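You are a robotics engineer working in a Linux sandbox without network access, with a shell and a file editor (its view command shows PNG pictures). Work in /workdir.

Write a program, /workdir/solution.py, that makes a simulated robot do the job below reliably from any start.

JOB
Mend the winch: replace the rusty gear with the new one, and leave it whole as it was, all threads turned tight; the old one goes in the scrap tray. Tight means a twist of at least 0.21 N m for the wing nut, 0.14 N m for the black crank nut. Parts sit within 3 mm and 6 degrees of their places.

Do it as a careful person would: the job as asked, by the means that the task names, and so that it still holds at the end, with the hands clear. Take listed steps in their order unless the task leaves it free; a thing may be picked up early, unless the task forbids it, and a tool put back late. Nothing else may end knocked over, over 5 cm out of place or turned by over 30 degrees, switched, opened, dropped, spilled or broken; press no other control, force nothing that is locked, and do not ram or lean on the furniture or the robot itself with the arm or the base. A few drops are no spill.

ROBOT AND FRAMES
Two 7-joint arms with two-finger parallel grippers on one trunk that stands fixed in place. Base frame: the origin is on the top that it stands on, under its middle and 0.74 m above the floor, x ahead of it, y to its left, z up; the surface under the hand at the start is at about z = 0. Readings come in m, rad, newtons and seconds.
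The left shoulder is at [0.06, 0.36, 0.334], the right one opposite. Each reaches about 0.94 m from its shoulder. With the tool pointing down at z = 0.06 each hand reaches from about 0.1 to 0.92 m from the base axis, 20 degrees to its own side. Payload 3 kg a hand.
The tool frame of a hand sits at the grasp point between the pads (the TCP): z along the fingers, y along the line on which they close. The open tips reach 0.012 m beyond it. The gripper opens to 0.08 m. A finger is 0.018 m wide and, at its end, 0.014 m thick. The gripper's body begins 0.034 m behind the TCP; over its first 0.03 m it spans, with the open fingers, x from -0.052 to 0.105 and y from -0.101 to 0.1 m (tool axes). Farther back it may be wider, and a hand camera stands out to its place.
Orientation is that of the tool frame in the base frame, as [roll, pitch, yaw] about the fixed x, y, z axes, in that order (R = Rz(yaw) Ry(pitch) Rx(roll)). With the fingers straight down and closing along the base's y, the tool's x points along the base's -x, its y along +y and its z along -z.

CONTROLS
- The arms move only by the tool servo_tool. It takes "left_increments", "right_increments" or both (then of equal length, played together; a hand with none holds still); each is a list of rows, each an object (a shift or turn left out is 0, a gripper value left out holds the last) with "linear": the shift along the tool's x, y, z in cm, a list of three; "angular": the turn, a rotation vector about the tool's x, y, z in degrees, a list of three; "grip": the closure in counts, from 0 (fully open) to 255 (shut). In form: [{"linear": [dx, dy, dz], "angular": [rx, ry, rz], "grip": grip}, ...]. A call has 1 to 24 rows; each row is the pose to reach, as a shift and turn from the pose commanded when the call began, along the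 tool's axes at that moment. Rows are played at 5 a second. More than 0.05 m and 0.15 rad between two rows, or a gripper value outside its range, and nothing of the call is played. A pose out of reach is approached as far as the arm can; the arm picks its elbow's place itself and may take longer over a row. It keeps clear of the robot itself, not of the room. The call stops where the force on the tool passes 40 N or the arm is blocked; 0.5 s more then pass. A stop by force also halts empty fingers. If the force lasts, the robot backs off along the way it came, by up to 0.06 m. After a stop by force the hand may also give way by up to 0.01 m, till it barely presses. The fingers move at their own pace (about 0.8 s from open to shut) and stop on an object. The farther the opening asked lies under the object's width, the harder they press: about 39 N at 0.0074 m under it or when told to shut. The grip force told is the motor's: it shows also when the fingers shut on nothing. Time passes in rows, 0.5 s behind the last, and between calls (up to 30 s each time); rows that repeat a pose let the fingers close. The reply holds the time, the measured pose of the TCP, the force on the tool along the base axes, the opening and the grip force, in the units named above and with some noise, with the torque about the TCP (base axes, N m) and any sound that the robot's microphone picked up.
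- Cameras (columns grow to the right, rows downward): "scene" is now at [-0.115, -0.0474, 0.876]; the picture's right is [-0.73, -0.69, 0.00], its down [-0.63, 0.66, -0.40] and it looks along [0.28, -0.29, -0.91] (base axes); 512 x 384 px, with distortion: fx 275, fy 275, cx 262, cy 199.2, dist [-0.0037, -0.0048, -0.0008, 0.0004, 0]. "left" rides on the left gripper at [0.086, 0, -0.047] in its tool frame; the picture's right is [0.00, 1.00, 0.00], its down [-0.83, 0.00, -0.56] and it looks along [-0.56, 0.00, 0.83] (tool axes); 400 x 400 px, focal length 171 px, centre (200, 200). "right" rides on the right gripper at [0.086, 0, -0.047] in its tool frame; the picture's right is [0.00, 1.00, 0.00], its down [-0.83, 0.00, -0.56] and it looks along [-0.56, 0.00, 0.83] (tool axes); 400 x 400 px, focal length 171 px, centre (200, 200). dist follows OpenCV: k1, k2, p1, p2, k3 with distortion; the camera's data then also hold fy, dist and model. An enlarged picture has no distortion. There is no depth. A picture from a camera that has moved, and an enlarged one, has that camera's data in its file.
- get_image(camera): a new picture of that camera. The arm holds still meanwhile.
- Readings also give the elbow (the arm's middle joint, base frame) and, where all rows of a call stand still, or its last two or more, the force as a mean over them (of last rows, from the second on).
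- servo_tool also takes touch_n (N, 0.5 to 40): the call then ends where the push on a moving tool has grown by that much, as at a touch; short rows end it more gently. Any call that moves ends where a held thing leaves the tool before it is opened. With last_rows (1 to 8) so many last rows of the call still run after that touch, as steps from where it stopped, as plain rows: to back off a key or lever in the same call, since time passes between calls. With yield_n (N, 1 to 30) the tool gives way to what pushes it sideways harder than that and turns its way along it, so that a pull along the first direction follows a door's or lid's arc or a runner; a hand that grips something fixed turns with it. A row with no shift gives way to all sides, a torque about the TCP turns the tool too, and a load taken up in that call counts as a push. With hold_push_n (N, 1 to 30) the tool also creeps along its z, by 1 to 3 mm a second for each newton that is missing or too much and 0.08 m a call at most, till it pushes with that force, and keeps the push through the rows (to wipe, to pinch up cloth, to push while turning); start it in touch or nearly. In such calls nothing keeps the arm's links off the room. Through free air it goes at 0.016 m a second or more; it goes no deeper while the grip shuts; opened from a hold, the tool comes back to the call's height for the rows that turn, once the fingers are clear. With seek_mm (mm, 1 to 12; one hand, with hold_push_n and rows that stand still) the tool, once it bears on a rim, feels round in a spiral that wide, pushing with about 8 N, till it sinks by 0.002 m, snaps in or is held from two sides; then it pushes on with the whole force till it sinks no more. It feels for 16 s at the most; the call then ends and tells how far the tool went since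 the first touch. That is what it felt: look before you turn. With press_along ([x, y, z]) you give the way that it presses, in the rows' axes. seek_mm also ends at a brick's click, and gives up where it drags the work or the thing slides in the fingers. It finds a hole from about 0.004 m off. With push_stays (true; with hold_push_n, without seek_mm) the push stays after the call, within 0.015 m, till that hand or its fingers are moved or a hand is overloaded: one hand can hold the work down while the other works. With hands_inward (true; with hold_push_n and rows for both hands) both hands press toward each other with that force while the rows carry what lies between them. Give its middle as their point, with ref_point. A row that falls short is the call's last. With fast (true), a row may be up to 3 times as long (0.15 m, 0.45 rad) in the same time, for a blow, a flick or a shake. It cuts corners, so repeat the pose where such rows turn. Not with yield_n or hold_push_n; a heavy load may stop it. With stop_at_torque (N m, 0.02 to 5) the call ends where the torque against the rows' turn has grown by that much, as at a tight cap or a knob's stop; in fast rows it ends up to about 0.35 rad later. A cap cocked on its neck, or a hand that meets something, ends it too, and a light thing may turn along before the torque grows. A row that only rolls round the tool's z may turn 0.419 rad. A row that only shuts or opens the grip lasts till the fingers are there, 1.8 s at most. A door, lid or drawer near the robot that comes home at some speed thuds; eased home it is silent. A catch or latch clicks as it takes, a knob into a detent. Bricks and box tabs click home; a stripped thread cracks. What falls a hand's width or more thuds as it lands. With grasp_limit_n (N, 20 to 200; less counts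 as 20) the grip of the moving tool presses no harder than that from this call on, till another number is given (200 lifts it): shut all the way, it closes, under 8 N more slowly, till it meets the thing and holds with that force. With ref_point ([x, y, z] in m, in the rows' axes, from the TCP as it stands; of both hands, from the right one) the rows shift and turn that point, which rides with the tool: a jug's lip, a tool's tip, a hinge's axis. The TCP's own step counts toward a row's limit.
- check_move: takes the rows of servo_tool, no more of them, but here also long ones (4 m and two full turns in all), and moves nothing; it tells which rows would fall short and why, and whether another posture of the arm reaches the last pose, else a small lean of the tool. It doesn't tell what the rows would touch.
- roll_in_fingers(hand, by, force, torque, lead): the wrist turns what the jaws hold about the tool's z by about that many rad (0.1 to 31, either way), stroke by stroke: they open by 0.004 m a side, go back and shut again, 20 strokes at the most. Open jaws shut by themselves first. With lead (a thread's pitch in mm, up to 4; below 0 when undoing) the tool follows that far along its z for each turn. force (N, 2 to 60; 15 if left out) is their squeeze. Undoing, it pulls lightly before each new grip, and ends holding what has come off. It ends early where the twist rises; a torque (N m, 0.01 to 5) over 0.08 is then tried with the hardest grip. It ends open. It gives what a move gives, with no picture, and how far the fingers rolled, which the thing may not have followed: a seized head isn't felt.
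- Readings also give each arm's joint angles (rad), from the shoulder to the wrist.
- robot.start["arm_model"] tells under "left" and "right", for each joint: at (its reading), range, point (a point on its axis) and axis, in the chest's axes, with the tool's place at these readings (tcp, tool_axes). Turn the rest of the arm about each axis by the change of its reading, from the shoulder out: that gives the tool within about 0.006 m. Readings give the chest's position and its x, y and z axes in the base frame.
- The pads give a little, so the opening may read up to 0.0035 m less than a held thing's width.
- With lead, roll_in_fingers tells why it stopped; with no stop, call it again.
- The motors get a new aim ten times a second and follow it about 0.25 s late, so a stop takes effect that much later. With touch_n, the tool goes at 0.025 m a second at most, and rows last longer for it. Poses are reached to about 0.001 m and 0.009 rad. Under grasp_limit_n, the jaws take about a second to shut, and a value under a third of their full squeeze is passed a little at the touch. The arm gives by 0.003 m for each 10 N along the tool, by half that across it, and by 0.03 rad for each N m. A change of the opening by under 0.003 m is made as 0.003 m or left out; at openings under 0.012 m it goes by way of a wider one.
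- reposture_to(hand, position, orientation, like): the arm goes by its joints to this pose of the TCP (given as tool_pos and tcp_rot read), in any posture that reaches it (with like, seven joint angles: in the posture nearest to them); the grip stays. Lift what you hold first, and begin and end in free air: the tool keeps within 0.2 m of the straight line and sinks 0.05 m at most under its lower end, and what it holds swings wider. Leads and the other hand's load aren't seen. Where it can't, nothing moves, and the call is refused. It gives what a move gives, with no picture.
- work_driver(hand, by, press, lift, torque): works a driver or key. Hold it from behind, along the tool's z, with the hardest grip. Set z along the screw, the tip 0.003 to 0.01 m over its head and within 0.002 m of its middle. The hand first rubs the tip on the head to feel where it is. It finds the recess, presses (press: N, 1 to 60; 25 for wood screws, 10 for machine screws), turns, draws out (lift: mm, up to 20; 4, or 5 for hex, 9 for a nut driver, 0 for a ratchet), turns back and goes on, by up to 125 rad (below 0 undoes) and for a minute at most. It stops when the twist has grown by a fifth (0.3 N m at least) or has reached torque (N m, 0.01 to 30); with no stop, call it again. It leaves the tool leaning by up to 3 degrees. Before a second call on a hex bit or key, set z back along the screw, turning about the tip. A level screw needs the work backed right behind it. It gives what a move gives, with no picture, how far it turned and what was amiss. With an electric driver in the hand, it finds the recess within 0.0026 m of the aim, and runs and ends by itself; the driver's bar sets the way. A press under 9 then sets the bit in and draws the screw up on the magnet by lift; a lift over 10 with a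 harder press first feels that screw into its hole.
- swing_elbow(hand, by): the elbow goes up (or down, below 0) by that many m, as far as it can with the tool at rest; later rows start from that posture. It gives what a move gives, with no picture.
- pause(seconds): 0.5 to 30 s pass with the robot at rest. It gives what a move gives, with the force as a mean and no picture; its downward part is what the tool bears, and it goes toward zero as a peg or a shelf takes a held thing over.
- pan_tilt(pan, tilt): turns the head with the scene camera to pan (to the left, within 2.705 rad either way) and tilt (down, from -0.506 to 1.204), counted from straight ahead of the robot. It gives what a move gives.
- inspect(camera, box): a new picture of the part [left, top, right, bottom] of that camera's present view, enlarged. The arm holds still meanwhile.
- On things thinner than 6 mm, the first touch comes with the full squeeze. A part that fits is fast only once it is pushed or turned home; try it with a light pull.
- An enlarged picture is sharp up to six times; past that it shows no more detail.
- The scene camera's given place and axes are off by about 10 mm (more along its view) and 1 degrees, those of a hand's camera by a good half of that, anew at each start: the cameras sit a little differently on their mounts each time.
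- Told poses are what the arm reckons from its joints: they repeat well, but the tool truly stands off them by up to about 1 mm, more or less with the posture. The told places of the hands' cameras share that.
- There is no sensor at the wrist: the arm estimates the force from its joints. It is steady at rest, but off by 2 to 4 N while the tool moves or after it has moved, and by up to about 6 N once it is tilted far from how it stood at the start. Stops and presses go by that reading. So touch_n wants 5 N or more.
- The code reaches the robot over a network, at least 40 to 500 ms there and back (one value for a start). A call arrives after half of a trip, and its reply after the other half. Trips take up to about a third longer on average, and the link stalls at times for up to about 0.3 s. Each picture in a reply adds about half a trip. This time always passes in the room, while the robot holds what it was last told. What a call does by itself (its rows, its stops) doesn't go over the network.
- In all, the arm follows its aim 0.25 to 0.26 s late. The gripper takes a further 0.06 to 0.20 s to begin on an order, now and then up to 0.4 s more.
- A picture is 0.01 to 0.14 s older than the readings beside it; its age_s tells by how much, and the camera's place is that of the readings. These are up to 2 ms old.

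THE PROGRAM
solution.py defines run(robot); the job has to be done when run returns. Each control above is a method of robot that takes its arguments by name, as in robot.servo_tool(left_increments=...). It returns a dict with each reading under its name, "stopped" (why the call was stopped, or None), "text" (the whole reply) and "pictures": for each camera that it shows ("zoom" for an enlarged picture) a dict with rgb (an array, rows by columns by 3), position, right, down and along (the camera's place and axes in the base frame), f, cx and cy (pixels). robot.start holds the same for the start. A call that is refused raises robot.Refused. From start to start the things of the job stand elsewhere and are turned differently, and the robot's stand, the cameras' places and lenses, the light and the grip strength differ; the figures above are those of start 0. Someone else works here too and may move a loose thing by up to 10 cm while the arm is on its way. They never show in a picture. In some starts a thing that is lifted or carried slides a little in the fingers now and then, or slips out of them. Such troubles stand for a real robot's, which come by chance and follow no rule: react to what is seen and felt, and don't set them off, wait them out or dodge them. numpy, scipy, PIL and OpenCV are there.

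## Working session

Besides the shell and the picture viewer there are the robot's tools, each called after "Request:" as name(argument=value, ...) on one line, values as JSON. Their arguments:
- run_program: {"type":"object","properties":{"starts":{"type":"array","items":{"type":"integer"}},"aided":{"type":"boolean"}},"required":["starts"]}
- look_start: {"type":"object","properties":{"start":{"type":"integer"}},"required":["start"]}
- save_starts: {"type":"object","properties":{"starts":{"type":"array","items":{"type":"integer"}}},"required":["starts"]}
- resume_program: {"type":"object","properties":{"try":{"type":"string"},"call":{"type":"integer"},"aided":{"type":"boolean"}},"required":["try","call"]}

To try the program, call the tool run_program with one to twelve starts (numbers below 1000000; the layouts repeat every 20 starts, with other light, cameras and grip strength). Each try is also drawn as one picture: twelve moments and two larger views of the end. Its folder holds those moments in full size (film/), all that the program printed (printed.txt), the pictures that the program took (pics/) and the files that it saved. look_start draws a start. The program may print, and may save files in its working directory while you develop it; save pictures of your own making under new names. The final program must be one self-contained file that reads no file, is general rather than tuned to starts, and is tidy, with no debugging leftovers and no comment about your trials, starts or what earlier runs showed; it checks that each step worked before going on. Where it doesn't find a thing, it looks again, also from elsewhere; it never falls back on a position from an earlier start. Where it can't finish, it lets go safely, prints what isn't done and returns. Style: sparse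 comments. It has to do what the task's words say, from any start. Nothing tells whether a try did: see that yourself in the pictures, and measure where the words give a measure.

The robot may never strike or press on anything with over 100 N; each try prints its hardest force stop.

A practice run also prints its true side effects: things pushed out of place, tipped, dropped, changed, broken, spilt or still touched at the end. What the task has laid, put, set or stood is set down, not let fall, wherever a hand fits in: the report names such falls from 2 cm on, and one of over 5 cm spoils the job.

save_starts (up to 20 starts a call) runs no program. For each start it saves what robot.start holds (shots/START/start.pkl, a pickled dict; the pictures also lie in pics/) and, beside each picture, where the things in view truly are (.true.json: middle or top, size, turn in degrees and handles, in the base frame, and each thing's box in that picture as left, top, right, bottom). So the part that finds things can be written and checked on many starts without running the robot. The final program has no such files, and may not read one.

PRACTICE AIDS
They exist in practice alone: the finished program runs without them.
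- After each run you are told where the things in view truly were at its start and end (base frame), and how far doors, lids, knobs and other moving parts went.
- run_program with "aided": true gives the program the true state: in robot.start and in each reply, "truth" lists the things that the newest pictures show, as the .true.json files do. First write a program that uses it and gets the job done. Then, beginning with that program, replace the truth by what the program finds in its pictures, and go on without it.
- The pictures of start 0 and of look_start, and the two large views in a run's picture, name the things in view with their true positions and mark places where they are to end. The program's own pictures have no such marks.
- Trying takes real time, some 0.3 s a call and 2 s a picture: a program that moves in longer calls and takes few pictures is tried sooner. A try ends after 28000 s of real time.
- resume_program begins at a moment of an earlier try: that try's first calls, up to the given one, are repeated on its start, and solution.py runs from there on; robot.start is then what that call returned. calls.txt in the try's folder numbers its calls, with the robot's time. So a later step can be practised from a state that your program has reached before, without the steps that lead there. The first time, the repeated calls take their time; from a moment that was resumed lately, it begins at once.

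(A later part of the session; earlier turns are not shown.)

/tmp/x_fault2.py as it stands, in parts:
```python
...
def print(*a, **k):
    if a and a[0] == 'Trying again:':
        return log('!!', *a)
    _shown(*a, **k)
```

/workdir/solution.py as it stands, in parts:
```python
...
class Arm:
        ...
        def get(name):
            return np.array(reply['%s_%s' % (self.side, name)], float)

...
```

```bash
cd /workdir && cat src/50_things.py src/60_eyes.py
```

```text
# How freely a pose may be fitted: three shifts (m) and three turns (rad).
ON_BENCH = 0.005, 0.005, 0.0003, 0.003, 0.003, 0.2
FALLEN = 0.005, 0.005, 0.001, 0.15, 0.15, 0.2
PROPPED = 0.005, 0.005, 0.005, 0.3, 0.3, 0.3
ON_PIN = 0.0005, 0.0005, 0.002, 0.035, 0.035, 0.3
IN_HAND = 0.001, 0.0005, 0.001, 0.005, 0.02, 0.01
SLID = 0.002, 0.0005, 0.004, 0.01, 0.1, 0.02
# The turns that a part may have made between the fingers, and how much better than a small tilt each has to fit.
SLIDES = (grid(0.15, 0.05, [Y]), 0), (grid(0.16, 0.04, (Y, Z)), 0.05), (grid(0.6, 0.05, [Y]), 0.1)
THREAD = 12 * PI  # the length of the winch's threads
GAP = 0.014  # by how much the fingers open wider than what they take


class Thing:
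    """Something that the job needs: its pieces by colour, the most telling first, and the turn after which it looks the same."""
    SEEN = 0.47  # the least support in a picture, if it is where it is thought to be

    def __init__(self, name, pieces, period):
        self.name, self.pieces, self.period = name, pieces, period
        roughness = max(piece.roughness for piece in pieces.values())
        self.shape = functools.reduce(Shape.add, pieces.values(), Shape(roughness=roughness))
        self.colour, self.mark = next(iter(pieces.items()))
        self.pose, self.lost, self.stray, self.falls = None, False, False, ()
        self.faint = 0.0  # by how much less will do, where it has proved hard to make out

    def coloured(self, view, T):
        """The share of it that has the right colour in a picture, if it is at that pose."""
        covers = {colour: view.cover(piece, T) for colour, piece in self.pieces.items()}
        return min(view.colours[colour][cover].sum() / max(cover.sum(), 1) for colour, cover in covers.items())

    def belied(self, view, T):
        """Tells whether a picture rules out a pose that its outline fits."""
        return False

    def corners(self):
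        return apply(self.pose, self.shape.corners())

    def place(self, T):
        """Notes a pose that a picture gave, kept from sinking into the bench."""
        self.pose, self.lost = moved(T, -apply(T, self.shape.corners())[:, 2].min().clip(None, 0) * Z), False

    def outline(self):
        return np.concatenate([self.shape.corners(), self.shape.edges[::5, 0]])

    def extent(self):
        return norm(np.ptp(self.shape.corners(), axis=0)) / 2

    def turns(self, span, step=0.003):
        """Turns about z to try within that span, each moving the thing's rim by step."""
        step /= np.linalg.norm(self.shape.corners()[:, :2], axis=1).max()
        return grid(min(span, self.period / 2), step, ([1],))[:, 0]

    def resting(self, R):
        """The pose in which the thing lies on the origin with that orientation, and where its mark is then."""
        corners = self.shape.corners() @ R.T
        T = pose(-np.r_[centre(corners)[:2], corners[:, 2].min()], R)
        return T, centre(apply(T, self.mark.corners()))


class Part(Thing):
    """A thing that the fingers take at grip, with the hand at one of the yaws; falls are the turns that lay it over."""

    def __init__(self, name, pieces, period, seat, grip, yaws, falls=(), waist=0.0,
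                 steady=0.5, tries=0.06 * np.arange(-9, 10), sag=0.0, deeper=0.0, spares=()):
        super().__init__(name, pieces, period)
        self.seat, self.grip, self.yaws = pose(seat), np.array(grip), np.radians(yaws)
        self.falls, self.waist = falls, waist  # fallen over, it is held at its waist
        self.steady = steady  # the lean from which it rights itself
        self.tries = tries  # the turns at which it may drop onto its seat
        self.sag = pose(R=turn(-sag * X))  # how it hangs on its seat
        self.deeper = deeper  # how much lower a leaning hand has to take it
        self.spares = spares  # where else it may be taken, only to be moved
        self.in_hand = None

    def fallen(self):
        return self.pose is not None and lean(self.pose) > 0.4

    def toppling(self):
        """The level axis about which the part has fallen over."""
        axis = np.cross(Z, self.pose[:3, 2])
        return unit(axis if norm(axis) > 0.3 else self.pose[:3, 0] * [1, 1, 0])

    def level_at(self, point):
        """A level frame in which the fingers take a point of the part."""
        if not self.fallen():
            return pose(point)
        p, axis = apply(self.pose, point), self.toppling()
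        p[2] = max(p[2], self.corners()[:, 2].min() + 0.013)
        return inverse(self.pose) @ level(p, math.atan2(-axis[0], axis[1]))

    def holds(self, freedom=0):
        """Poses of the tool on the part, to fit it or stand it up; with freedom 1 or 2, ever odder ones, only to move it."""
        points, ways = [self.grip - bool(freedom) * self.deeper * Z], [(yaw, 0) for yaw in self.yaws]
        if self.fallen():
            points, ways = [self.waist * Z], [(0, 0.78), (PI, -0.5)]
        if freedom == 1:
            yaws = self.yaws if len(self.yaws) > 2 and not self.fallen() else np.arange(4) * PI / 2
            ways = itertools.product(yaws, (0, 0.33, -0.33, 0.6, -0.55))
        if freedom == 2:
            points += list(np.array(self.spares))
            ways = itertools.product(np.arange(24) * PI / 12, np.arange(-0.9, 1.1, 0.15))
        holds = [self.level_at(point) @ leaning(yaw, tilt, freedom > 0) for point, (yaw, tilt) in itertools.product(points, ways)]
        return [hold @ pose(self.fallen() * np.mean(self.sides(hold)) * Y) for hold in holds
                if apply(inverse(hold), self.shape.corners())[:, 2].min() > -0.03 and 0 < self.span(hold) < 0.06]

    def fits_from(self, hold):
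        """Tells whether a hold is near enough to a proper one for fitting the part."""
        return lean(hold @ FLIP) < 0.25 and norm(hold[:3, 3] - self.grip) < 0.009

    def stances(self, freedom=0):
        """How it may be set down: upright, or, if it has fallen over, as nearly so as the hand gets it."""
        if not self.fallen():
            return [np.eye(4)]
        angles = [0] if freedom else min(lean(self.pose), 1.6) - np.linspace(0, self.steady, 3)
        return [self.resting(turn(-angle * self.toppling()) @ self.pose[:3, :3])[0] for angle in angles]

    def sides(self, hold):
        """Where along their way the pads meet the part."""
        ticks = np.arange(-0.05, 0.05, 0.0004)
        points = apply(hold, grid(0.009, 0.003, (X, Z))[:, None] + 0.003 * Z + ticks[:, None] * Y)
        inside = sum((points @ planes[:, :3].T + planes[:, 3] < 0).all(2).any(0) for planes, _ in self.shape.solids)
        return ticks[inside > 0][[0, -1]] if inside.any() else np.zeros(2)

    def span(self, hold):
        return np.ptp(self.sides(hold))


class Nut(Part):
    """A threaded part. Open fingers drive wings after some play, and rise by hop to turn back over them."""

    def __init__(self, *part, pitch, tight, play=0.0, hop=0.0, **more):
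        super().__init__(*part, **more)
        self.pitch, self.tight, self.play, self.hop = pitch, tight, play, hop
        self.width = self.span(hand(self.grip, 0))
        self.opening = self.width + 0.011
        self.driving = self.opening if play else 0.0
        self.undone = 0.0  # rad from its tight place

    def holds(self, freedom=0):
        """A nut isn't taken end-on: a pad would wedge between its wings."""
        return [hold for hold in super().holds(freedom) if abs(hold[2, 1]) < 0.7]

    def height(self, turned=0.0):
        return np.clip(self.undone + turned, 0, THREAD) * self.pitch / (2 * PI)


class CapNut(Nut):
    def belied(self, view, T):
        """It looks alike from both ends, but for the dark hole in its foot."""
        facing = unit(apply(inverse(T), view.camera()[:3, 3]) - 0.008 * Z)[2]
        end = 0.016 * (facing > 0) * Z
        hole, face = (np.median(sample(view.image, view.project(apply(T, end + radius * circle(12)))))
                      for radius in (0.0015, 0.008))
        return abs(facing) > 0.4 and (hole < 0.6 * face) == (facing > 0)


def gear(name, colour):
    return Part(name, {colour: gear_shape()}, PI / 3, (SPINDLE, 0, 0.012), (0, 0, 0.085), range(30, 360, 60), [1.6 * X], 0.062,
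                steady=0.22, spares=[(0, 0, 0.078)])


def wing_nut(x):
    falls = [turn_vector(turn(fall) @ turn(roll * Z)) for fall in (1.57 * X, 0.83 * Y) for roll in (-0.35, 0, 0.35)]
    falls += [2.1 * X, PI * X]
    return Nut('wing nut', {'steel': wing_shape()}, PI, (x, 0, 0.058), (0, 0, 0.024), (0, 180), falls, 0.012,
               pitch=0.001, tight=0.21, play=0.5, hop=0.01, deeper=0.0095)


def black_nut():
    return CapNut('black nut', {'black': knob_shape()}, 0, (SPINDLE, 0, 0.1), (0, 0, 0.0155), range(0, 360, 30),
                  [1.57 * X, PI * X], 0.01, pitch=0.00125, tight=0.14)


def crank():
    falls = np.outer([-1.57, -1.0, -0.5, 0.5, 1.0, 1.57], Y)
    return Part('crank', {'black': handle_shape(), 'steel': crank_shape()}, 2 * PI, (SPINDLE, 0, 0.0835), (0, 0, 0.0185),
                (0, 180), falls, 0.02, sag=0.052, spares=[(0, 0.045, 0.008), (0, 0.075, 0.034)])


def cover_plate():
    return Part('cover plate', {'blue': plate_shape()}, 2 * PI, (0, 0, 0.054), (-0.03, 0, 0.0155), (0, 180),
                [0.25 * Y, -0.25 * Y, 0.5 * X, -0.5 * X], tries=0.008 * np.arange(-2, 3), spares=[(0.03, 0, 0.0155)])


class Winch(Part):
    """The frame with the parts that are on it. To slide it, the hand takes the cover plate, or else the drum."""
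    SEEN = 0.41
    AXLE = -0.09 * X  # led by its other end, it turns about this point

    def __init__(self, parts):
        super().__init__('winch', {'blue': frame_shape()}, 2 * PI, (0, 0, 0), (0, 0, 0), ())
        self.frame, self.fitted = self.shape, {}
        for part in parts:
            self.take(part, part.seat)

    def take(self, part, seat):
        self.fitted[part], part.pose, part.lost = seat, None, False
        self.rebuild()

    def give_up(self, part):
        part.pose = self.pose @ self.fitted.pop(part)
        self.rebuild()

    def rebuild(self):
        self.shape = Shape().add(self.frame)
        for part, seat in self.fitted.items():
            self.shape.add(part.shape, seat @ part.sag)

    def covers(self, point):
        return (abs(apply(inverse(self.pose), point)[:2]) < [0.095, 0.05]).all()

    def holds(self, freedom=0):
        ways = (-0.04, 0.068, -0.2, 0), (-0.04, 0.068, -0.35, PI), (0.083, 0.059, 0.5, PI), (0.083, 0.059, 0.6, 0)
        if not any(part.name == 'cover plate' for part in self.fitted):
            ways = (DRUM, 0.052, -0.5, 0), (DRUM, 0.052, -0.4, PI)
        return [pose([x, 0, z], turn(tilt * Y)) @ hand(0 * Z, yaw) for x, z, tilt, yaw in ways]

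    def bends(self, places, hold):
        """The turns before and after the straight way to each place. Held at its end, it only runs lengthwise."""
        steps = inverse(self.pose) @ places
        shifts = steps[:, :3, :3] @ self.AXLE + steps[:, :3, 3] - self.AXLE
        first = wrap(np.arctan2(shifts[:, 1], shifts[:, 0]), PI) * (np.linalg.norm(shifts, axis=1) > 0.01) * (hold[0, 3] > 0)
        return first, np.arctan2(steps[:, 1, 0], steps[:, 0, 0]) - first

    def effort(self, places, hold):
        return abs(np.array(self.bends(places, hold))).sum(0) * (0.1 if hold[0, 3] > 0 else 1)

    def sweep(self, place, hold):
        (first,), (second,) = self.bends(place[None], hold)
        a, b = apply(self.pose, self.AXLE), apply(place, self.AXLE)
        ticks = np.linspace(0, 3, 25)
        shares, angles = np.interp(ticks, range(4), [0, 0, 1, 1]), np.interp(ticks, range(4), [0, first, first, first + second])
        return np.array([level(a + share * (b - a), heading(self.pose) + angle) @ pose(-self.AXLE)
                         for share, angle in zip(shares, angles)])


class Eyes:
    """Keeps track of where the things are."""

    def __init__(self, robot):
        self.robot, self.bench, self.chance = robot, Bench(), np.random.default_rng(0)
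        self.arms = [Arm(robot, side) for side in ('right', 'left')]
        self.old, self.new = gear('rusty gear', 'rust'), gear('new gear', 'gold')
        self.plate, self.crank, self.knob = cover_plate(), crank(), black_nut()
        self.wings = [wing_nut(-STUD), wing_nut(STUD)]
        self.stack = [self.plate, *self.wings, self.crank, self.knob]
        self.winch = Winch([self.old] + self.stack)
        self.tray = Thing('scrap tray', {'red': tray_shape()}, PI)
        self.origin = None  # where the winch belongs

    def where(self, thing):
        return self.winch.pose @ self.winch.fitted[thing] if thing in self.winch.fitted else thing.pose

    def loose(self, *apart):
        held = [arm.held for arm in self.arms]
        return [thing for thing in [self.winch, self.tray, self.old, self.new] + self.stack
                if thing.pose is not None and thing not in [*held, *apart]]

    def heights(self, *apart, margin=0.015):
        return self.bench.heights([(thing.shape, thing.pose) for thing in self.loose(*apart) if not thing.lost], margin)

    def around(self, thing):
        """The shapes that may hide a thing."""
        held = [(arm.held.shape, arm.at @ arm.held.in_hand) for arm in self.arms if arm.held not in (None, thing)]
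        return [(other.shape, other.pose) for other in self.loose(thing) if not other.lost] + held

    def patches(self, view, thing):
        """Where a picture shows the thing's colour, at the height of its mark."""
        z, area = thing.resting(np.eye(3))[1][2], norm(np.ptp(thing.mark.corners(), axis=0) / 2) ** 2
        return [view.on_level(uv, z) for uv in blobs(view, thing.colour, z, 0.1 * area, 3.5 * area)]

    def floors(self, thing, point):
        """The heights at which a fallen part may lie there: on the winch's foot or plate, on the bench, or on a small part."""
        if self.winch.covers(point):
            return 0.009, 0.058
        near = any(norm((other.pose[:3, 3] - point)[:2]) < thing.extent() for other in self.loose(thing, self.winch))
        return (0, 0.016) if near else (0,)

    def any_way_up(self, view, part, point):
        """The pose of a part that may be propped anyhow: a rough search over all its turns, then ever finer ones."""
        others, uv = self.around(part), view.project(point)
        lying = [part.resting(R) for R in Rotation.from_quat(self.chance.normal(size=(3000, 4))).as_matrix()]
        poses = [moved(T, view.on_level(uv, mark[2]) - mark) for T, mark in lying]
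        for spread, step in zip((0.12, 0.07, 0.04), part.extent() / np.array([12, 18, 25])):
            ranked = search([view], part.shape, poses, grid(5 * step, step), step, others)[:60]
            best = [T for _, T in sorted(ranked, key=lambda entry: -entry[0] * (0.3 + part.coloured(view, entry[1])))[:12]]
            poses = [pose(middle, turn(tilt)) @ moved(T, -middle) for T in best
                     for middle in [centre(apply(T, part.shape.corners()))] for tilt in self.chance.normal(0, spread, (25, 3))]
        return match([view], part.shape, poses, grid(2 * step, step), step, PROPPED, others)

    def merit(self, views, thing, T, quality):
        """How well a fitted pose explains the pictures, colours included; 0 if it can't be the thing."""
        share = np.mean([thing.coloured(view, T) for view in views])
        twin = any(other.name == thing.name and norm((self.where(other) - T)[:2, 3]) < 0.015
                   for other in self.loose(thing) + list(self.winch.fitted))
        return quality * share * (quality > 0.4 and share > 0.2 and not twin and not thing.belied(views[0], T))

    def identify(self, views, thing, point, falls=(), thorough=False):
        """How well the patch seen toward a point fits the thing (0 if it isn't that), and in which pose."""
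        found, step, others = [], thing.extent() / 25, self.around(thing)
        for fall, floor in itertools.product([0 * Z, *falls], (0, 0.009, 0.016, 0.058) if len(falls) else (0,)):
            T, mark = thing.resting(turn(fall))
            middle = views[0].on_level(views[0].project(point), floor + mark[2])
            if not len(falls) or floor in self.floors(thing, middle):
                span, spread = (2 * PI, FALLEN) if fall.any() else (thing.period + 0.01, ON_BENCH)
                poses = [level(middle, yaw) @ moved(T, -mark) for yaw in np.arange(0, span, 0.1)]
                found.append(match(views, thing.shape, poses, grid(12 * step, step), step, spread, others))
        if thorough and len(falls) and all(quality < 0.7 for _, quality in found):
            found.append(self.any_way_up(views[0], thing, point))
        rated = [(0, 0, None)] + [(self.merit(views, thing, T, quality), quality, T) for T, quality in found]
        return max(rated, key=lambda entry: entry[0])[1:]

    def spot(self, views, thing):
        """Looks for a standing thing at each patch of its colour; tells whether it is there."""
        tried, found = [], [(0, None)]
        for point in (point for view in views for point in self.patches(view, thing)):
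            showing = [view for view in views if view.inside(view.project(point), 10)]
            near = sorted(showing, key=lambda view: -view.scale(point))[:3]
            if near and found[-1][0] < 0.58 and all(norm(point - other) > thing.extent() / 3 for other in tried):
                tried.append(point)
                found.append(self.identify(near, thing, point))
        thing.pose = max(found, key=lambda entry: entry[0])[1]
        return thing.pose is not None

    def trace(self, view, thing):
        """Refines the pose of a thing on the bench."""
        standing = lean(thing.pose) < 0.1 and thing.pose[2, 3] < 0.002
        spread = ON_BENCH if standing else FALLEN
        for span, reach, step in ((0.04 if thing is self.winch else 0.3, 0.008, 0.001), (0.5, 0.024, 0.002)):
            poses = turned(thing.pose, thing.turns(span, 3 * step))
            T, quality = match([view], thing.shape, poses, grid(reach, step), step, spread, self.around(thing))
            if quality > thing.SEEN - thing.faint + 5 * (reach - 0.008) and not thing.belied(view, T):
                return thing.place(level(T[:3, 3] * [1, 1, 0], heading(T)) if standing else T)
        thing.lost = True
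        raise Setback('the %s is not where it was' % thing.name)

    def trace_fitted(self, view, part):
        """Refines the turn and height of a part on the winch; tells whether it is seen there."""
        winch, seat = self.winch, self.winch.fitted[part]
        winch.give_up(part)
        found = []
        for span, heights in ((0.1, [-0.001, 0, 0.001]), (PI, np.arange(-0.002, 0.032, 0.001) + part.seat[2, 3] - seat[2, 3])):
            poses = turned(part.pose @ part.sag, part.turns(span))
            found.append(match([view], part.shape, poses, np.outer(heights, Z), 0.001, ON_PIN, self.around(part)))
        T, quality = found[int(found[1][1] > found[0][1] + 0.05)]
        seen = quality > part.SEEN and quality * part.coloured(view, T) > 0.16
        if seen:
            z = T[2, 3] if abs(T[2, 3] - seat[2, 3]) > 0.003 else seat[2, 3]
            seat = level(np.r_[seat[:2, 3], z], heading(T) - heading(winch.pose))
        winch.take(part, seat)
        return seen

    def trace_held(self, arm):
        """Looks whether the held part has slid in the fingers, and notes how it sits then."""
        part = arm.held
        view = arm.look(apply(arm.at @ part.in_hand, part.shape.corners()), 0.02)
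        axes, before = view.tool[:3, :3], view.tool @ part.in_hand
        quality = support([view], part.shape, fit([view], part.shape, before, IN_HAND, axes=axes, reaches=(3, 2, 1.5)))
        shifts, found = grid(0.012, 0.001, axes.T[::2] * [[0.5], [1]]), [(0, before)]
        for turns, handicap in SLIDES if quality < 0.75 else ():
            poses = [view.tool @ pose(R=turn(vector)) @ part.in_hand for vector in turns]
            T, better = match([view], part.shape, poses, shifts, 0.001, SLID, axes=axes)
            found.append((better - handicap, T))
        better, T = max(found, key=lambda entry: entry[0])
        slid = better > max(0.55, quality + 0.2)
        if slid:
            part.in_hand = inverse(view.tool) @ T
        return slid

    def sight(self, arm, thing):
        """A close look at a thing that is about to be touched, or has just been."""
        fitted = thing in self.winch.fitted
        whole = self.winch if fitted else thing
        view = arm.look(whole.corners(), 0.025)
        unhidden, every = (len(view.visible(whole.shape, whole.pose, others)[0]) for others in (self.around(whole), ()))
        if unhidden >= 0.4 * every:
            self.trace(view, whole)
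        if fitted and not self.trace_fitted(view, thing):
            self.winch.give_up(thing)
            thing.lost = True
            raise Setback('the %s is not on the winch' % thing.name)

    def on_seat(self, arm, part):
        """Looks whether a lost part has dropped onto its pin."""
        last = part.pose
        if norm((self.winch.pose @ part.seat - last)[:2, 3]) > 0.04:
            return False
        view = arm.look(self.winch.corners(), 0.025)
        self.winch.take(part, level(part.seat[:3, 3], heading(last) - heading(self.winch.pose)))
        with contextlib.suppress(Setback):
            self.trace(view, self.winch)
        self.winch.lost = False
        seen = self.trace_fitted(view, part)
        if not seen:
            self.winch.give_up(part)
            part.pose, part.lost = last, True
        return seen

    def guesses(self, arm, thing, reach, thorough):
        """Close pictures of the patches of a lost thing's colour near its last place, each with the pose that fits it."""
        last = thing.pose[:3, 3] * [1, 1, 0]
        wide = arm.look(last + reach * circle(8), thing.extent())
        points = [p for p in self.patches(wide, thing) + [last] if norm(p - last) < reach + thing.extent()]
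        found = []
        for k, point in enumerate(sorted(points, key=lambda p: norm(p - last))[:8]):
            view = arm.look(point[None], 2 * thing.extent())
            quality, T = self.identify([view], thing, point, thing.falls, thorough and k < 4)
            if quality:
                found.append((view, T))
            if quality > 0.75:
                break
        return found

    def second_look(self, arm, thing, view, guess):
        """How well a guess holds from another side, and the pose that both pictures show."""
        views, others, found = [view, arm.look(apply(guess, thing.shape.corners()), 0.025)], self.around(thing), []
        middle = centre(apply(guess, thing.shape.corners()))
        ray = unit(middle - view.camera()[:3, 3])
        tipped = [pose(middle, turn(tilt)) @ moved(guess, -middle) for tilt in grid(0.4, 0.08, unit(np.cross(ray, [X, Y])))]
        lying = turned(guess, thing.turns(0.2)), grid(0.003, 0.001), FALLEN if lean(guess) > 0.05 else ON_BENCH, 0
        propped = tipped, grid(0.025, 0.001, [ray]), PROPPED, 0.05
        for poses, shifts, spread, handicap in (lying, propped):
            T = match(views, thing.shape, poses, shifts, 0.001, spread, others)[0]
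            each = [support([one], thing.shape, fit([one], thing.shape, T, np.full(6, 0.001), others, reaches=(3, 2)), others)
                    for one in views]
            found.append(((min(each) + np.mean(each)) / 2 - handicap, T))
        return max(found, key=lambda entry: entry[0])

    def found_at(self, thing, T):
        if thing is self.winch:
            self.origin = T @ inverse(thing.pose) @ self.origin
        stayed = norm(centre(apply(T, thing.shape.corners())) - centre(thing.corners())) < 0.005
        thing.faint, thing.stray = min(thing.faint + 0.05, 0.15) * stayed, True
        thing.place(T)
        self.bench.bare |= self.bench.footprint(thing.corners(), 0.01)
```

```bash
cd /workdir && cat src/70_hands.py; cat dev/off.py; cat dev/build.sh
```

```text
OVER = 0.135  # empty fingers pass over the loose parts, wherever they are


def hover(T):
    return moved(T, max(0.03, OVER - T[2, 3]) * Z)


class Hands(Eyes):
    """Moves the hands and carries things."""

    def __init__(self, robot):
        super().__init__(robot)
        self.shunned = []  # places where setting something down went wrong
        self.missed = []  # poses in which the fingers failed to get hold

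    def route(self, arm, start, end, field, points):
        """A way that stays low but clears everything; it ends over end if that isn't clear."""
        poses = arm.line(start, end)
        z = poses[:, 2, 3]
        needed = np.maximum(z + self.bench.overlap(field, poses, points) + 0.018 + 0.02 * arm.bumps, min(z[0], z[-1]))
        needed[[0, -1]] = np.maximum(needed[[0, -1]], z[[0, -1]])
        steps = np.linalg.norm(np.diff(poses[:, :2, 3], axis=0), axis=1) + 0.1 * abs(np.diff(arm.wrist(poses))) + 0.002
        along = np.r_[0, np.cumsum(steps)]
        poses[:, 2, 3] = (needed - abs(along[:, None] - along)).max(1)
        return poses

    def load(self, part, in_hand, width):
        """Points of the hand and of what it holds, in the tool's axes."""
        return np.concatenate([BODY, fingertips(width)] + ([apply(in_hand, part.outline())] if part else []))

    def way(self, arm, target, width=None):
        """Raises the hand as the way to the target needs it, and gives that way."""
        if not arm.held:
            arm.rise(min(OVER, target[2, 3]))
        points = self.load(arm.held, arm.held and arm.held.in_hand, max(width or 0, arm.width))
        poses = self.route(arm, arm.goal, target, self.heights(), points)
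        arm.rise(poses[0, 2, 3])
        return poses

    def untwist(self, arm):
        """Unwinds the shoulder: with the elbow swung out, the hand passes the place where the upper arm stands upright."""
        arm.run_through(self.way(arm, arm.station(0.47, 0.95)), 0.01)
        if arm.twisted():
            arm.swing(-0.03)
            arm.move(arm.station(0.63, 0.95), 0.01)

    def go(self, arm, target, width=None, within=0.003):
        for _ in range(3):
            if arm.twisted():
                self.untwist(arm)
            arm.straighten()
            outward = arm.inward(target) < min(0.6, arm.inward(arm.goal) - 0.2)
            aslant = lean(target @ FLIP) > 0.2 and norm((target - arm.goal)[:3, 3]) > 0.3
            *stretches, last = np.array_split(self.way(arm, target, width), 4 if outward or aslant else 1)
            for stretch in stretches:
                arm.run_through(stretch, 0.03)
                arm.straighten()
                if arm.twisted():
                    break
            else:
                return arm.run_through(last, within, width=width)
        arm.hampered = True
        raise Setback('the %s arm keeps winding up' % arm.side)

    def make_way(self, *arms):
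        """Sends the other arms to their places of rest."""
        for arm in self.arms:
            if arm not in arms and not arm.resting():
                self.go(arm, arm.home, within=0.01)
                arm.straighten()

    def travel(self, arm, target, width=None, within=0.003):
        self.make_way(arm)
        self.go(arm, target, width, within)
        arm.straighten()

    def look_about(self, arm, stations):
        """Wide pictures from high up; a station is a distance and a bearing from the shoulder, and the hand's yaw."""
        views = []
        for radius, inward, yaw in stations:
            self.travel(arm, hand(arm.station(radius, inward)[:3, 3], arm.sign * yaw), within=0.01)
            views.append(arm.look())
        return views

    def survey(self):
        """Looks along the bench with both hands, maps it, and finds the winch, the new gear and the tray."""
        for arm in self.arms:
            arm.rise(HIGH)
            arm.straighten()
        views = []
        for arm in sorted(self.arms, key=lambda arm: -arm.inward(arm.at)):
            own = self.look_about(arm, [(0.36, 0.8, PI / 2), (0.34, -0.15, -1.0)])
            sight_fingers(own + [View(self.robot.start['pictures'][arm.side], arm.mount, self.robot.start[arm.side + '_width'])])
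            self.bench.learn(*own)
            outward = max(angle for angle in (0.15, 0.5, 0.8)
                          if angle < 0.2 or self.bench.is_bare(arm.station(0.35, -angle)[:3, 3] - 0.13 * arm.sign * Y))
            arm.home = arm.station(0.35, -outward)
            views += own + self.look_about(arm, [(0.35, -outward, 1.3)])
            self.bench.learn(views[-1])
        further = list(itertools.product([(0.33, 0.1, 1.5), (0.4, 1.0, 0.5), (0.4, 0.4, -0.5)], self.arms))
        for thing in (self.winch, self.new, self.tray):
            while not self.spot(views, thing):
                if not further:
                    raise Stuck('the %s is nowhere to be seen' % thing.name)
                station, arm = further.pop()
                views += self.look_about(arm, [station])
            self.bench.bare |= self.bench.footprint(thing.corners(), 0.02)
        self.origin = self.winch.pose
        for arm in self.arms:
            fit([view for view in views if view.mount is arm.mount], self.winch.shape, self.origin, ON_BENCH, mount=arm.mount)

    def find(self, thing):
        """Looks for a thing that has slipped or was moved, from several sides and ever farther round."""
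        last, cells = thing.pose[:3, 3], self.bench.cells
        arm = min(self.arms, key=lambda arm: arm.crowding(last) + 0.1 * arm.resting() + (arm.held is self.plate))
        over = cells.reshape(-1, 3)[(self.bench.distance(last) + 10 * arm.crowding(cells)).argmin()]
        guesses, checked = [], [(0, None)]
        for wrist, height, reach in ((0, 0.2, 0.12), (1.7, 0.2, 0.12), (-1.7, 0.2, 0.15),
                                     (0.8, 0.3, 0.35), (-0.8, 0.3, 0.35), (1.7, 0.2, 0.35)):
            with contextlib.suppress(Setback):
                self.travel(arm, arm.over(over + height * Z, wrist), within=0.01)
            if thing in [self.old, self.new] + self.stack and self.on_seat(arm, thing):
                return
            checked += [self.second_look(arm, thing, *guess) for guess in guesses]
            quality, T = max(checked, key=lambda entry: entry[0])
            if quality > thing.SEEN + 0.05 + 0.1 * (reach < 0.2):
                return self.found_at(thing, T)
            guesses = self.guesses(arm, thing, reach, thorough=wrist != 0)
        raise Stuck('the %s is lost' % thing.name)

    def choose(self, part, places, costs, arms, freedom=0, seats=False):
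        """The easiest arm, hold and place to carry a part to, or None. Seats on the winch are known to have room."""
        holder = [arm for arm in self.arms if arm.held is part]
        source = holder[0].goal @ part.in_hand if holder else self.where(part)
        fields, options = [self.heights(part, margin=margin) for margin in (0.015, 0.005 * (freedom < 2), 0)], []
        for hold in [inverse(part.in_hand)] if holder else part.holds(freedom):
            opening = part.span(hold) + GAP
            start, ends = source @ hold, places @ hold
            cramped, blocked = (not holder and part not in self.winch.fitted and max(
                0, self.bench.overlap(wide, start[None], BODY)[0], self.bench.overlap(near, start[None], fingertips(opening))[0])
                for wide, near in zip(fields, fields[1:]))
            able = holder or [arm for arm in arms if arm.strain(start) < 0.2]
            misses = sum(mismatch(start, T) < 0.015 for T in self.missed) * (not holder and part not in self.winch.fitted)
            unfit = seats and not part.fits_from(hold)
            if not able or unfit or misses > 1 or blocked > 0.003 or apply(start, BODY)[:, 2].min() < 0.004:
                continue
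            crowded = self.bench.overlap(fields[0], ends, self.load(part, inverse(hold), opening)).clip(0) * (not seats)
            for arm in able:
                strain = (arm.strain(ends) + (0 if holder else arm.strain(start))) * (4 if part.fallen() and not freedom else 1)
                total = costs + 3 * (strain + cramped) + 10 * (blocked + crowded)
                total += 0.2 * (lean(start @ FLIP) + misses) + 2 * opening
                total += 0.02 * (abs(arm.wrist(start)) + abs(arm.wrist(ends))) + 0.05 * arm.resting()
                best = [k for k in total.argsort() if crowded[k] < 0.001][:2 if freedom < 2 else 1]
                options += [(total[k], strain[k], arm, hold, places[k]) for k in best]
        for _, strain, arm, hold, place in sorted(options, key=lambda option: option[0])[:(25, 45, 150)[freedom]]:
            start, end = source @ hold, place @ hold
            onward = self.route(arm, start, end, fields[0], self.load(part, inverse(hold), part.span(hold)))
            if self.feasible(arm, strain, [*onward[::5], end, moved(end, 0.04 * Z), hover(end)], start):
                return arm, hold, place
        return None

    def feasible(self, arm, strain, onward, start):
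        """Tells whether the arm gets to start and along the onward way; the robot is asked where that is in doubt."""
        apart = min(norm((T - other.home)[:2, 3]) for T in onward for other in self.arms if other is not arm)
        if strain < 0.2 and (strain > 0.005 or apart < 0.3):
            self.make_way(arm)
            way = self.route(arm, arm.goal, start if arm.held else hover(start), self.heights(), self.load(None, None, 0.05))
            return arm.reaches([*way[::5], start, *onward])
        return strain < 0.2

    def spots(self, part, user, carriers, freedom):
        """Places on the bench within easy reach of the user, some for each of the carriers, and what it costs to use them."""
        cells = self.bench.cells[::4, ::4]

        def distance(T):
            return np.linalg.norm(cells - T[:3, 3] * [1, 1, 0], axis=-1)

        crowding = user.crowding(cells)
        apart = [(self.tray.pose, 0.21, 2), (self.winch.pose, 0.17, 2)] + [(other.pose, 0.11, 1) for other in self.loose(part)]
        apart += [(arm.home, 0.25, 8) for arm in self.arms if {user, *carriers} - {arm}] + [(T, 0.08, 8) for T in self.shunned]
        cost = sum(weight * (gap - distance(T)).clip(0) for T, gap, weight in apart)
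        cost += 0.4 * distance(self.where(part)) + 10 * crowding + 2 * (0.13 - self.bench.elbow_room()[::4, ::4]).clip(0)
        free = (self.heights(part, margin=0.04)[::4, ::4] < 0) & (crowding < 0.01)
        best = np.unique([(cost + 10 * arm.crowding(cells))[free].argsort()[:250] for arm in carriers])
        options = [(level(p, k * PI / 6) @ stance, value + lean(stance)) for stance in part.stances(freedom)
                   for p, value in zip(cells[free][best], cost[free][best]) for k in range(12)]
        if not options:
            raise NoWay('there is no room on the bench for the %s' % part.name)
        places, costs = (np.array(column) for column in zip(*options))
        return places, costs + (self.hindrance(part, places, [user]) if freedom else 0)

    def hindrance(self, part, places, arms):
        """How hard it would be for one of the arms to take a proper hold of the part at each place."""
        field, points, weight = self.heights(part), self.load(None, None, 0.05), 12 if part.fallen() else 3
        return np.min([weight * arm.strain(places @ hold) + 10 * self.bench.overlap(field, places @ hold, points).clip(0)
                       for hold in part.holds() or part.holds(1) or part.holds(2) for arm in arms], 0)

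    def nearest_hold(self, part, hold, wanted):
        """The same hold on a part that was seen anew, turned by the part's symmetry toward the wanted pose."""
        off = turn_vector((inverse(self.where(part)) @ wanted @ inverse(hold))[:3, :3])[2]
        return level(0 * Z, off - (wrap(off, part.period) if part.period else 0)) @ hold

    def check_neighbours(self, arm, part):
        """Backs off, and looks whether the things beside the fingers are still in their places."""
        arm.retreat(OVER + 0.02)
        for other in self.loose(part):
            if norm((other.pose - arm.at)[:2, 3]) < other.extent() + 0.08:
                self.sight(arm, other)

    def grasp(self, arm, part, hold):
        """Takes a part in the fingers after a look at it; gives the hold that it used."""
        wanted, width = self.where(part) @ hold, part.span(hold)
        self.missed.append(wanted)
        self.travel(arm, hover(wanted), width + GAP)
        while True:
            self.sight(arm, part)
            hold = self.nearest_hold(part, hold, wanted)
            target = self.where(part) @ hold
            gap = max((arm.goal - target)[2, 3], 0.025)
            arm.move(moved(target, gap * Z))
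            if gap < 0.06:
                break
            arm.move(moved(target, 0.025 * Z), touch_n=12)
        self.missed[-1] = target
        if arm.lower(target, 8) > 0.002:
            self.check_neighbours(arm, part)
            raise Setback('the fingers came down on something beside the %s' % part.name)
        arm.jaws(0)
        if not arm.grips(width):
            raise Setback('the fingers missed the %s' % part.name)
        off = inverse(arm.at) @ self.missed.pop()
        part.in_hand = pose(off[:3, 3] * [1, 0, 1], turn(turn_vector(off[:3, :3]) * Y)) @ inverse(hold)
        return hold

    def lift(self, arm, part):
        """Draws a grasped part straight up until it is clear; one that sticks is put back."""
        start, seat = arm.goal, self.winch.fitted.get(part)
        if seat is not None:
            self.winch.give_up(part)
        arm.held, part.stray = part, False
        depth = self.bench.overlap(self.heights(margin=0.01), arm.goal[None], apply(part.in_hand, part.outline()))[0]
        if not arm.pull(max(depth, 0) + 0.018, 12):
            arm.lower(start, 25)
            self.release(arm)
            if seat is None:
                part.lost = True
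            else:
                self.winch.take(part, seat)
            raise Setback('the %s is stuck' % part.name)

    def set_down(self, arm, place):
        part = arm.held
        self.shunned.append(place)
        self.travel(arm, moved(place, 0.028 * Z) @ inverse(part.in_hand))
        self.trace_held(arm)
        target = place @ inverse(part.in_hand)
        arm.move(moved(target, max((arm.goal @ part.in_hand - place)[2, 3], 0.01) * Z))
        if (arm.goal - target)[2, 3] > 0.03:
            arm.move(moved(target, 0.02 * Z), touch_n=12)
        if arm.lower(moved(target, -0.008 * Z)) > 0.016:
            raise Setback('the %s met something before it stood' % part.name)
        self.shunned.pop()
        self.release(arm)
        if lean(place) < 0.6:  # it settles on its foot
            part.pose = level(np.r_[part.pose[:2, 3], place[2, 3] * (lean(place) < 0.1)], heading(part.pose))
        self.sight(arm, part)

    def release(self, arm):
        arm.let_go(GAP)
        arm.rise(arm.goal[2, 3] + 0.03)

    def take_up(self, part, plan):
        """Lifts a part as planned, unless it is in the hand; gives the place, as the hold now needs it."""
        arm, hold, place = plan
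        if arm.held is not part:
            place = place @ hold @ inverse(self.grasp(arm, part, hold))
            self.lift(arm, part)
        return place

    def plan_drag(self, part):
        """An arm and its way to draw a part into the open with shut fingers."""
        overlap, field, points = self.bench.overlap, self.heights(part, margin=0.005), self.load(None, None, 0)
        middle, shifts = centre(part.corners()), grid(0.3, 0.02)
        slides = np.array([[pose(share * shift) for share in np.linspace(0, 1, 10)] for shift in shifts])
        costs = self.hindrance(part, slides[:, -1] @ part.pose, self.arms) + 0.3 * np.linalg.norm(shifts, axis=1)
        core, options = middle + 0.6 * (apply(part.pose, part.outline()[::4]) - middle), []
        unmoved = costs[len(costs) // 2]
        clear = [k for k in costs.argsort() if costs[k] < unmoved - 0.03 and overlap(field, slides[k], core).max() < 0]
        for k, yaw, tilt in itertools.product(clear[:60], np.arange(24) * PI / 12, (0, 0.3, -0.3)):
            way = slides[k] @ pose(middle + 0.012 * Z) @ leaning(yaw, tilt, False)
            if overlap(field, way, points).max() < 0:
                options += [(costs[k] + 3 * arm.strain(way).max() + 0.1 * abs(tilt), arm, way) for arm in self.arms]
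        for _, arm, way in sorted(options, key=lambda option: option[0])[:20]:
            if self.feasible(arm, arm.strain(way).max(), [*way, hover(way[-1])], way[0]):
                return arm, way
        raise NoWay('there is no way to get at the %s' % part.name)

    def drag(self, part):
        arm, way = self.plan_drag(part)
        self.travel(arm, hover(way[0]), 0)
        self.sight(arm, part)
        arm.move(moved(way[0], 0.03 * Z), touch_n=12)
        height = arm.lower(moved(way[0], -0.01 * Z)) - 0.01
        arm.follow([moved(way[-1], height * Z)], 0.008, hold_push_n=6)
        part.pose = moved(part.pose, (arm.at - way[0])[:3, 3] * [1, 1, 0])
        arm.goal = arm.at
        arm.rise(OVER)
        self.sight(arm, part)

    def park(self, part, arms, user):
        """Carries a part with one of the arms to a free place for the arm that needs it next."""
        for freedom in range(1 if part in self.winch.fitted else 3):
            plan = self.choose(part, *self.spots(part, user, arms, freedom), arms, freedom)
            if plan:
                return self.set_down(plan[0], self.take_up(part, plan))
        raise NoWay('there is no way to put the %s aside' % part.name)
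"""Offline helpers: the sources without a robot."""
import glob, json, time, pickle
from PIL import Image
for _f in sorted(glob.glob('/workdir/src/*.py')):
    exec(compile(open(_f).read(), _f, 'exec'))
np.set_printoptions(precision=3, suppress=True, linewidth=200)
def load(p):
    d = json.load(open(p + '.json')); d['rgb'] = np.array(Image.open(p + '.png').convert('RGB'))
    return View(d)
class Fake:
    start = pickle.load(open(sorted(glob.glob('/workdir/shots/*/start.pkl'))[0], 'rb'))
    Refused = ValueError
def pp(T):
    return '[%.1f %.1f %.1f] yaw %.1f lean %.1f' % (*(T[:3, 3] * 1000), math.degrees(heading(T)), math.degrees(lean(T)))
def state(run, step):
    import io, zlib
    class U(pickle.Unpickler):
        def persistent_load(self, n):
            return globals()[n]
    job = U(io.BytesIO(zlib.decompress(open('/workdir/runs/%s/job%02d.bin' % (run, step), 'rb').read()))).load()
    job.make_way = lambda *a: None
    for arm in job.arms:
        arm.reaches = lambda poses: True
    return job
#!/bin/bash
# build.sh [extra files...]: src layers plus extras -> solution.py
cd /workdir; cat src/*.py "$@" > solution.py; python3 -m py_compile solution.py && wc -l solution.py
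```

```bash
cd /workdir && cat > /tmp/x_tight.py <<'EOF'


def run(robot):
    s = robot.start
    side = min(('left', 'right'), key=lambda k: s[k + '_tool_pos'][2])
    key = side + '_increments'
    print(side, s[side + '_tool_pos'], s[side + '_tcp_rot'], s[side + '_width'], s[side + '_wrist_torque'])
    w0 = s[side + '_width']

    def grip(w):
        return int(round(255 * (1 - w / 0.08)))

    def truth():
        r = robot.get_image(camera=side)
        for t in r.get('truth', []):
            if 'wing' in str(t.get('name', t)):
                print('   ', t)

    truth()
    for k in range(14):
        robot.servo_tool(**{key: [{'grip': grip(w0 - 0.007)}]})
        if k:
            robot.servo_tool(**{key: [{'angular': [0, 0, 1.4]}, {'angular': [0, 0, 2.8]}]})
        a = robot.pause(seconds=0.5)
        robot.servo_tool(**{key: [{'grip': grip(w0)}]})
        b = robot.pause(seconds=0.5)
        tw = a[side + '_wrist_torque'][2] - b[side + '_wrist_torque'][2]
        print(k, 'w', a[side + '_width'], 'yaw', a[side + '_tcp_rot'][2], 'z', a[side + '_tool_pos'][2], 'F', a[side + '_ft_force'], b[side + '_ft_force'], 'twist %.3f' % tw)
        if k % 3 == 0:
            truth()
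        if abs(tw) > 1.0:
            break
    truth()
EOF
cat /tmp/x_tight.py > solution.py
```

```text
(no output)
```

Request:
resume_program(try="108_start497", call=484, aided=true)

```text
start 497: the program ran to its end; ended at 1114 s after 76 calls; force stops 0; side effects: none; picture: runs/109_start497/film.png
truly, at the start (base frame, m): winch frame middle [0.297, 0.178, 0.055], turned -73.0 degrees; new gear middle [0.429, -0.031, 0.044], turned 134.0 degrees; winch cover plate middle [0.297, 0.178, 0.06], turned -73.0 degrees; winch crank middle [0.339, 0.161, 0.106], turned -73.0 degrees; wing nut middle [0.274, 0.251, 0.067], turned -73.0 degrees; wing nut middle [0.319, 0.106, 0.067], turned -73.0 degrees; black crank nut middle [0.305, 0.151, 0.108], turned -73.0 degrees; rusty gear middle [0.305, 0.151, 0.056], turned -73.0 degrees; winch scrap top [0.194, -0.086, 0.004], turned -137.0 degrees; leaflet middle [0.585, 0.08, 0.133], turned -86.0 degrees; oil can middle [0.63, 0.48, 0.093], turned -75.0 degrees
truly, at the end (base frame, m): winch frame middle [0.306, 0.146, 0.055], turned -73.0 degrees; new gear middle [0.315, 0.118, 0.056], turned 170.0 degrees; winch cover plate middle [0.306, 0.146, 0.06], turned -72.0 degrees; winch crank middle [0.425, -0.16, 0.024], turned -91.0 degrees; wing nut middle [0.284, 0.218, 0.067], turned -24.0 degrees; black crank nut middle [0.33, 0.321, 0.008], turned -147.0 degrees; rusty gear middle [0.21, -0.071, 0.048], turned -46.0 degrees; winch scrap top [0.194, -0.086, 0.004], turned -137.0 degrees; leaflet middle [0.585, 0.08, 0.133], turned -86.0 degrees; scrap tray middle [0.194, -0.086, 0.018], turned -137.0 degrees; oil can middle [0.63, 0.48, 0.093], turned -75.0 degrees
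: 0, 'foot_top_z': [0.0, 0.019]}
1 w 0.0145 yaw -0.342 z 0.0821 F [0.6, -0.1, -0.5] [0.9, -0.1, -0.8] twist 0.010
2 w 0.0145 yaw -0.388 z 0.082 F [0.1, -0.5, -0.7] [0.1, -0.4, -0.8] twist 0.010
3 w 0.0145 yaw -0.437 z 0.082 F [-0.4, 0.3, 0.6] [-0.5, 0.0, 0.6] twist -0.010
    {'name': 'wing nut', 'centre': [0.284, 0.218, 0.067], 'size': [0.033, 0.015, 0.019], 'yaw': 0.0, 'tilt': 0, 'foot_top_z': [0.058, 0.077]}
    {'name': 'wing nut', 'centre': [0.431, -0.26, 0.01], 'size': [0.033, 0.015, 0.019], 'yaw': -120.0, 'tilt': 0, 'foot_top_z': [0.0, 0.019]}
4 w 0.0147 yaw -0.485 z 0.0822 F [-0.3, 1.0, 0.2] [0.2, -0.5, 0.1] twist 0.030
5 w 0.0147 yaw -0.534 z 0.0822 F [-0.4, 1.2, -0.5] [-0.1, 0.0, -0.5] twist 0.020
6 w 0.0137 yaw -0.564 z 0.0821 F [0.9, -0.4, 0.3] [0.7, -0.3, 0.3] twist 0.000
    {'name': 'wing nut', 'centre': [0.284, 0.218, 0.067], 'size': [0.033, 0.015, 0.019], 'yaw': -14.0, 'tilt': 0, 'foot_top_z': [0.058, 0.077]}
    {'name': 'wing nut', 'centre': [0.431, -0.26, 0.01], 'size': [0.033, 0.015, 0.019], 'yaw': -120.0, 'tilt': 0, 'foot_top_z': [0.0, 0.019]}
7 w 0.0137 yaw -0.611 z 0.0821 F [1.2, -0.6, -0.2] [1.3, -0.6, -0.1] twist 0.000
8 w 0.0137 yaw -0.66 z 0.0824 F [0.5, -0.1, -0.1] [0.7, 0.2, 0.0] twist 0.010
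9 w 0.0137 yaw -0.714 z 0.0825 F [0.8, -0.6, 0.0] [0.6, -0.5, -0.2] twist 0.010
    {'name': 'wing nut', 'centre': [0.284, 0.218, 0.067], 'size': [0.033, 0.015, 0.019], 'yaw': -14.0, 'tilt': 0, 'foot_top_z': [0.058, 0.077]}
    {'name': 'wing nut', 'centre': [0.431, -0.26, 0.01], 'size': [0.033, 0.015, 0.019], 'yaw': -120.0, 'tilt': 0, 'foot_top_z': [0.0, 0.019]}
10 w 0.0141 yaw -0.759 z 0.0826 F [0.2, -0.2, -0.3] [0.3, 0.0, -0.3] twist 0.050
11 w 0.0137 yaw -0.808 z 0.0825 F [0.6, -0.4, 0.6] [0.5, -0.4, 0.7] twist 0.000
12 w 0.0139 yaw -0.859 z 0.0826 F [1.2, -0.5, 0.1] [1.1, 0.4, 0.2] twist 0.020
    {'name': 'wing nut', 'centre': [0.284, 0.218, 0.067], 'size': [0.033, 0.015, 0.019], 'yaw': -20.0, 'tilt': 0, 'foot_top_z': [0.058, 0.077]}
    {'name': 'wing nut', 'centre': [0.431, -0.26, 0.01], 'size': [0.033, 0.015, 0.019], 'yaw': -120.0, 'tilt': 0, 'foot_top_z': [0.0, 0.019]}
13 w 0.0111 yaw -0.885 z 0.0826 F [2.7, -0.3, 0.5] [0.8, -0.5, -0.4] twist 0.910
    {'name': 'wing nut', 'centre': [0.284, 0.218, 0.067], 'size': [0.033, 0.015, 0.019], 'yaw': -24.0, 'tilt': 0, 'foot_top_z': [0.058, 0.077]}
    {'name': 'wing nut', 'centre': [0.431, -0.26, 0.01], 'size': [0.033, 0.015, 0.019], 'yaw': -120.0, 'tilt': 0, 'foot_top_z': [0.0, 0.019]}
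```

```bash
cd /workdir && head -8 runs/109_start497/printed.txt | cut -c1-250; ls runs/108_start497 runs/109_start497; cat > /tmp/x_probe.py <<'EOF'
def run(robot):
    s = robot.start
    print(s['text'][:1500])
    side = min(('left', 'right'), key=lambda k: s[k + '_tool_pos'][2])
    for k in range(3):
        a = robot.pause(seconds=0.5)
        print(a[side + '_tool_pos'], a[side + '_tcp_rot'], a[side + '_width'], a[side + '_grasp_force'], a[side + '_ft_force'], a[side + '_wrist_torque'])
    r = robot.inspect(camera=side, box=[150, 230, 250, 330])
    for t in r.get('truth', []):
        print('   ', t)
EOF
cp /tmp/x_probe.py solution.py
```

```text
right [0.2831, 0.2166, 0.0822] [-3.141, -0.006, -0.293] 0.021 [0.03, 0.21, -0.24]
    {'name': 'wing nut', 'centre': [0.284, 0.218, 0.068], 'size': [0.033, 0.015, 0.019], 'yaw': 12.0, 'tilt': 0, 'foot_top_z': [0.058, 0.077]}
    {'name': 'wing nut', 'centre': [0.431, -0.26, 0.01], 'size': [0.033, 0.015, 0.019], 'yaw': -120.0, 'tilt': 0, 'foot_top_z': [0.0, 0.019]}
0 w 0.0141 yaw -0.293 z 0.0823 F [1.3, 0.4, 0.1] [1.2, 0.5, 0.2] twist -0.110
    {'name': 'wing nut', 'centre': [0.284, 0.218, 0.068], 'size': [0.033, 0.015, 0.019], 'yaw': 12.0, 'tilt': 0, 'foot_top_z': [0.058, 0.077]}
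    {'name': 'wing nut', 'centre': [0.431, -0.26, 0.01], 'size': [0.033, 0.015, 0.019], 'yaw': -120.0, 'tilt': 0, 'foot_top_z': [0.0, 0.019]}
1 w 0.0145 yaw -0.342 z 0.0821 F [0.6, -0.1, -0.5] [0.9, -0.1, -0.8] twist 0.010
2 w 0.0145 yaw -0.388 z 0.082 F [0.1, -0.5, -0.7] [0.1, -0.4, -0.8] twist 0.010
runs/108_start497:
calls.txt
film
film.png
pics
printed.txt
solution.py

runs/109_start497:
calls.txt
film
film.png
pics
printed.txt
solution.py
```

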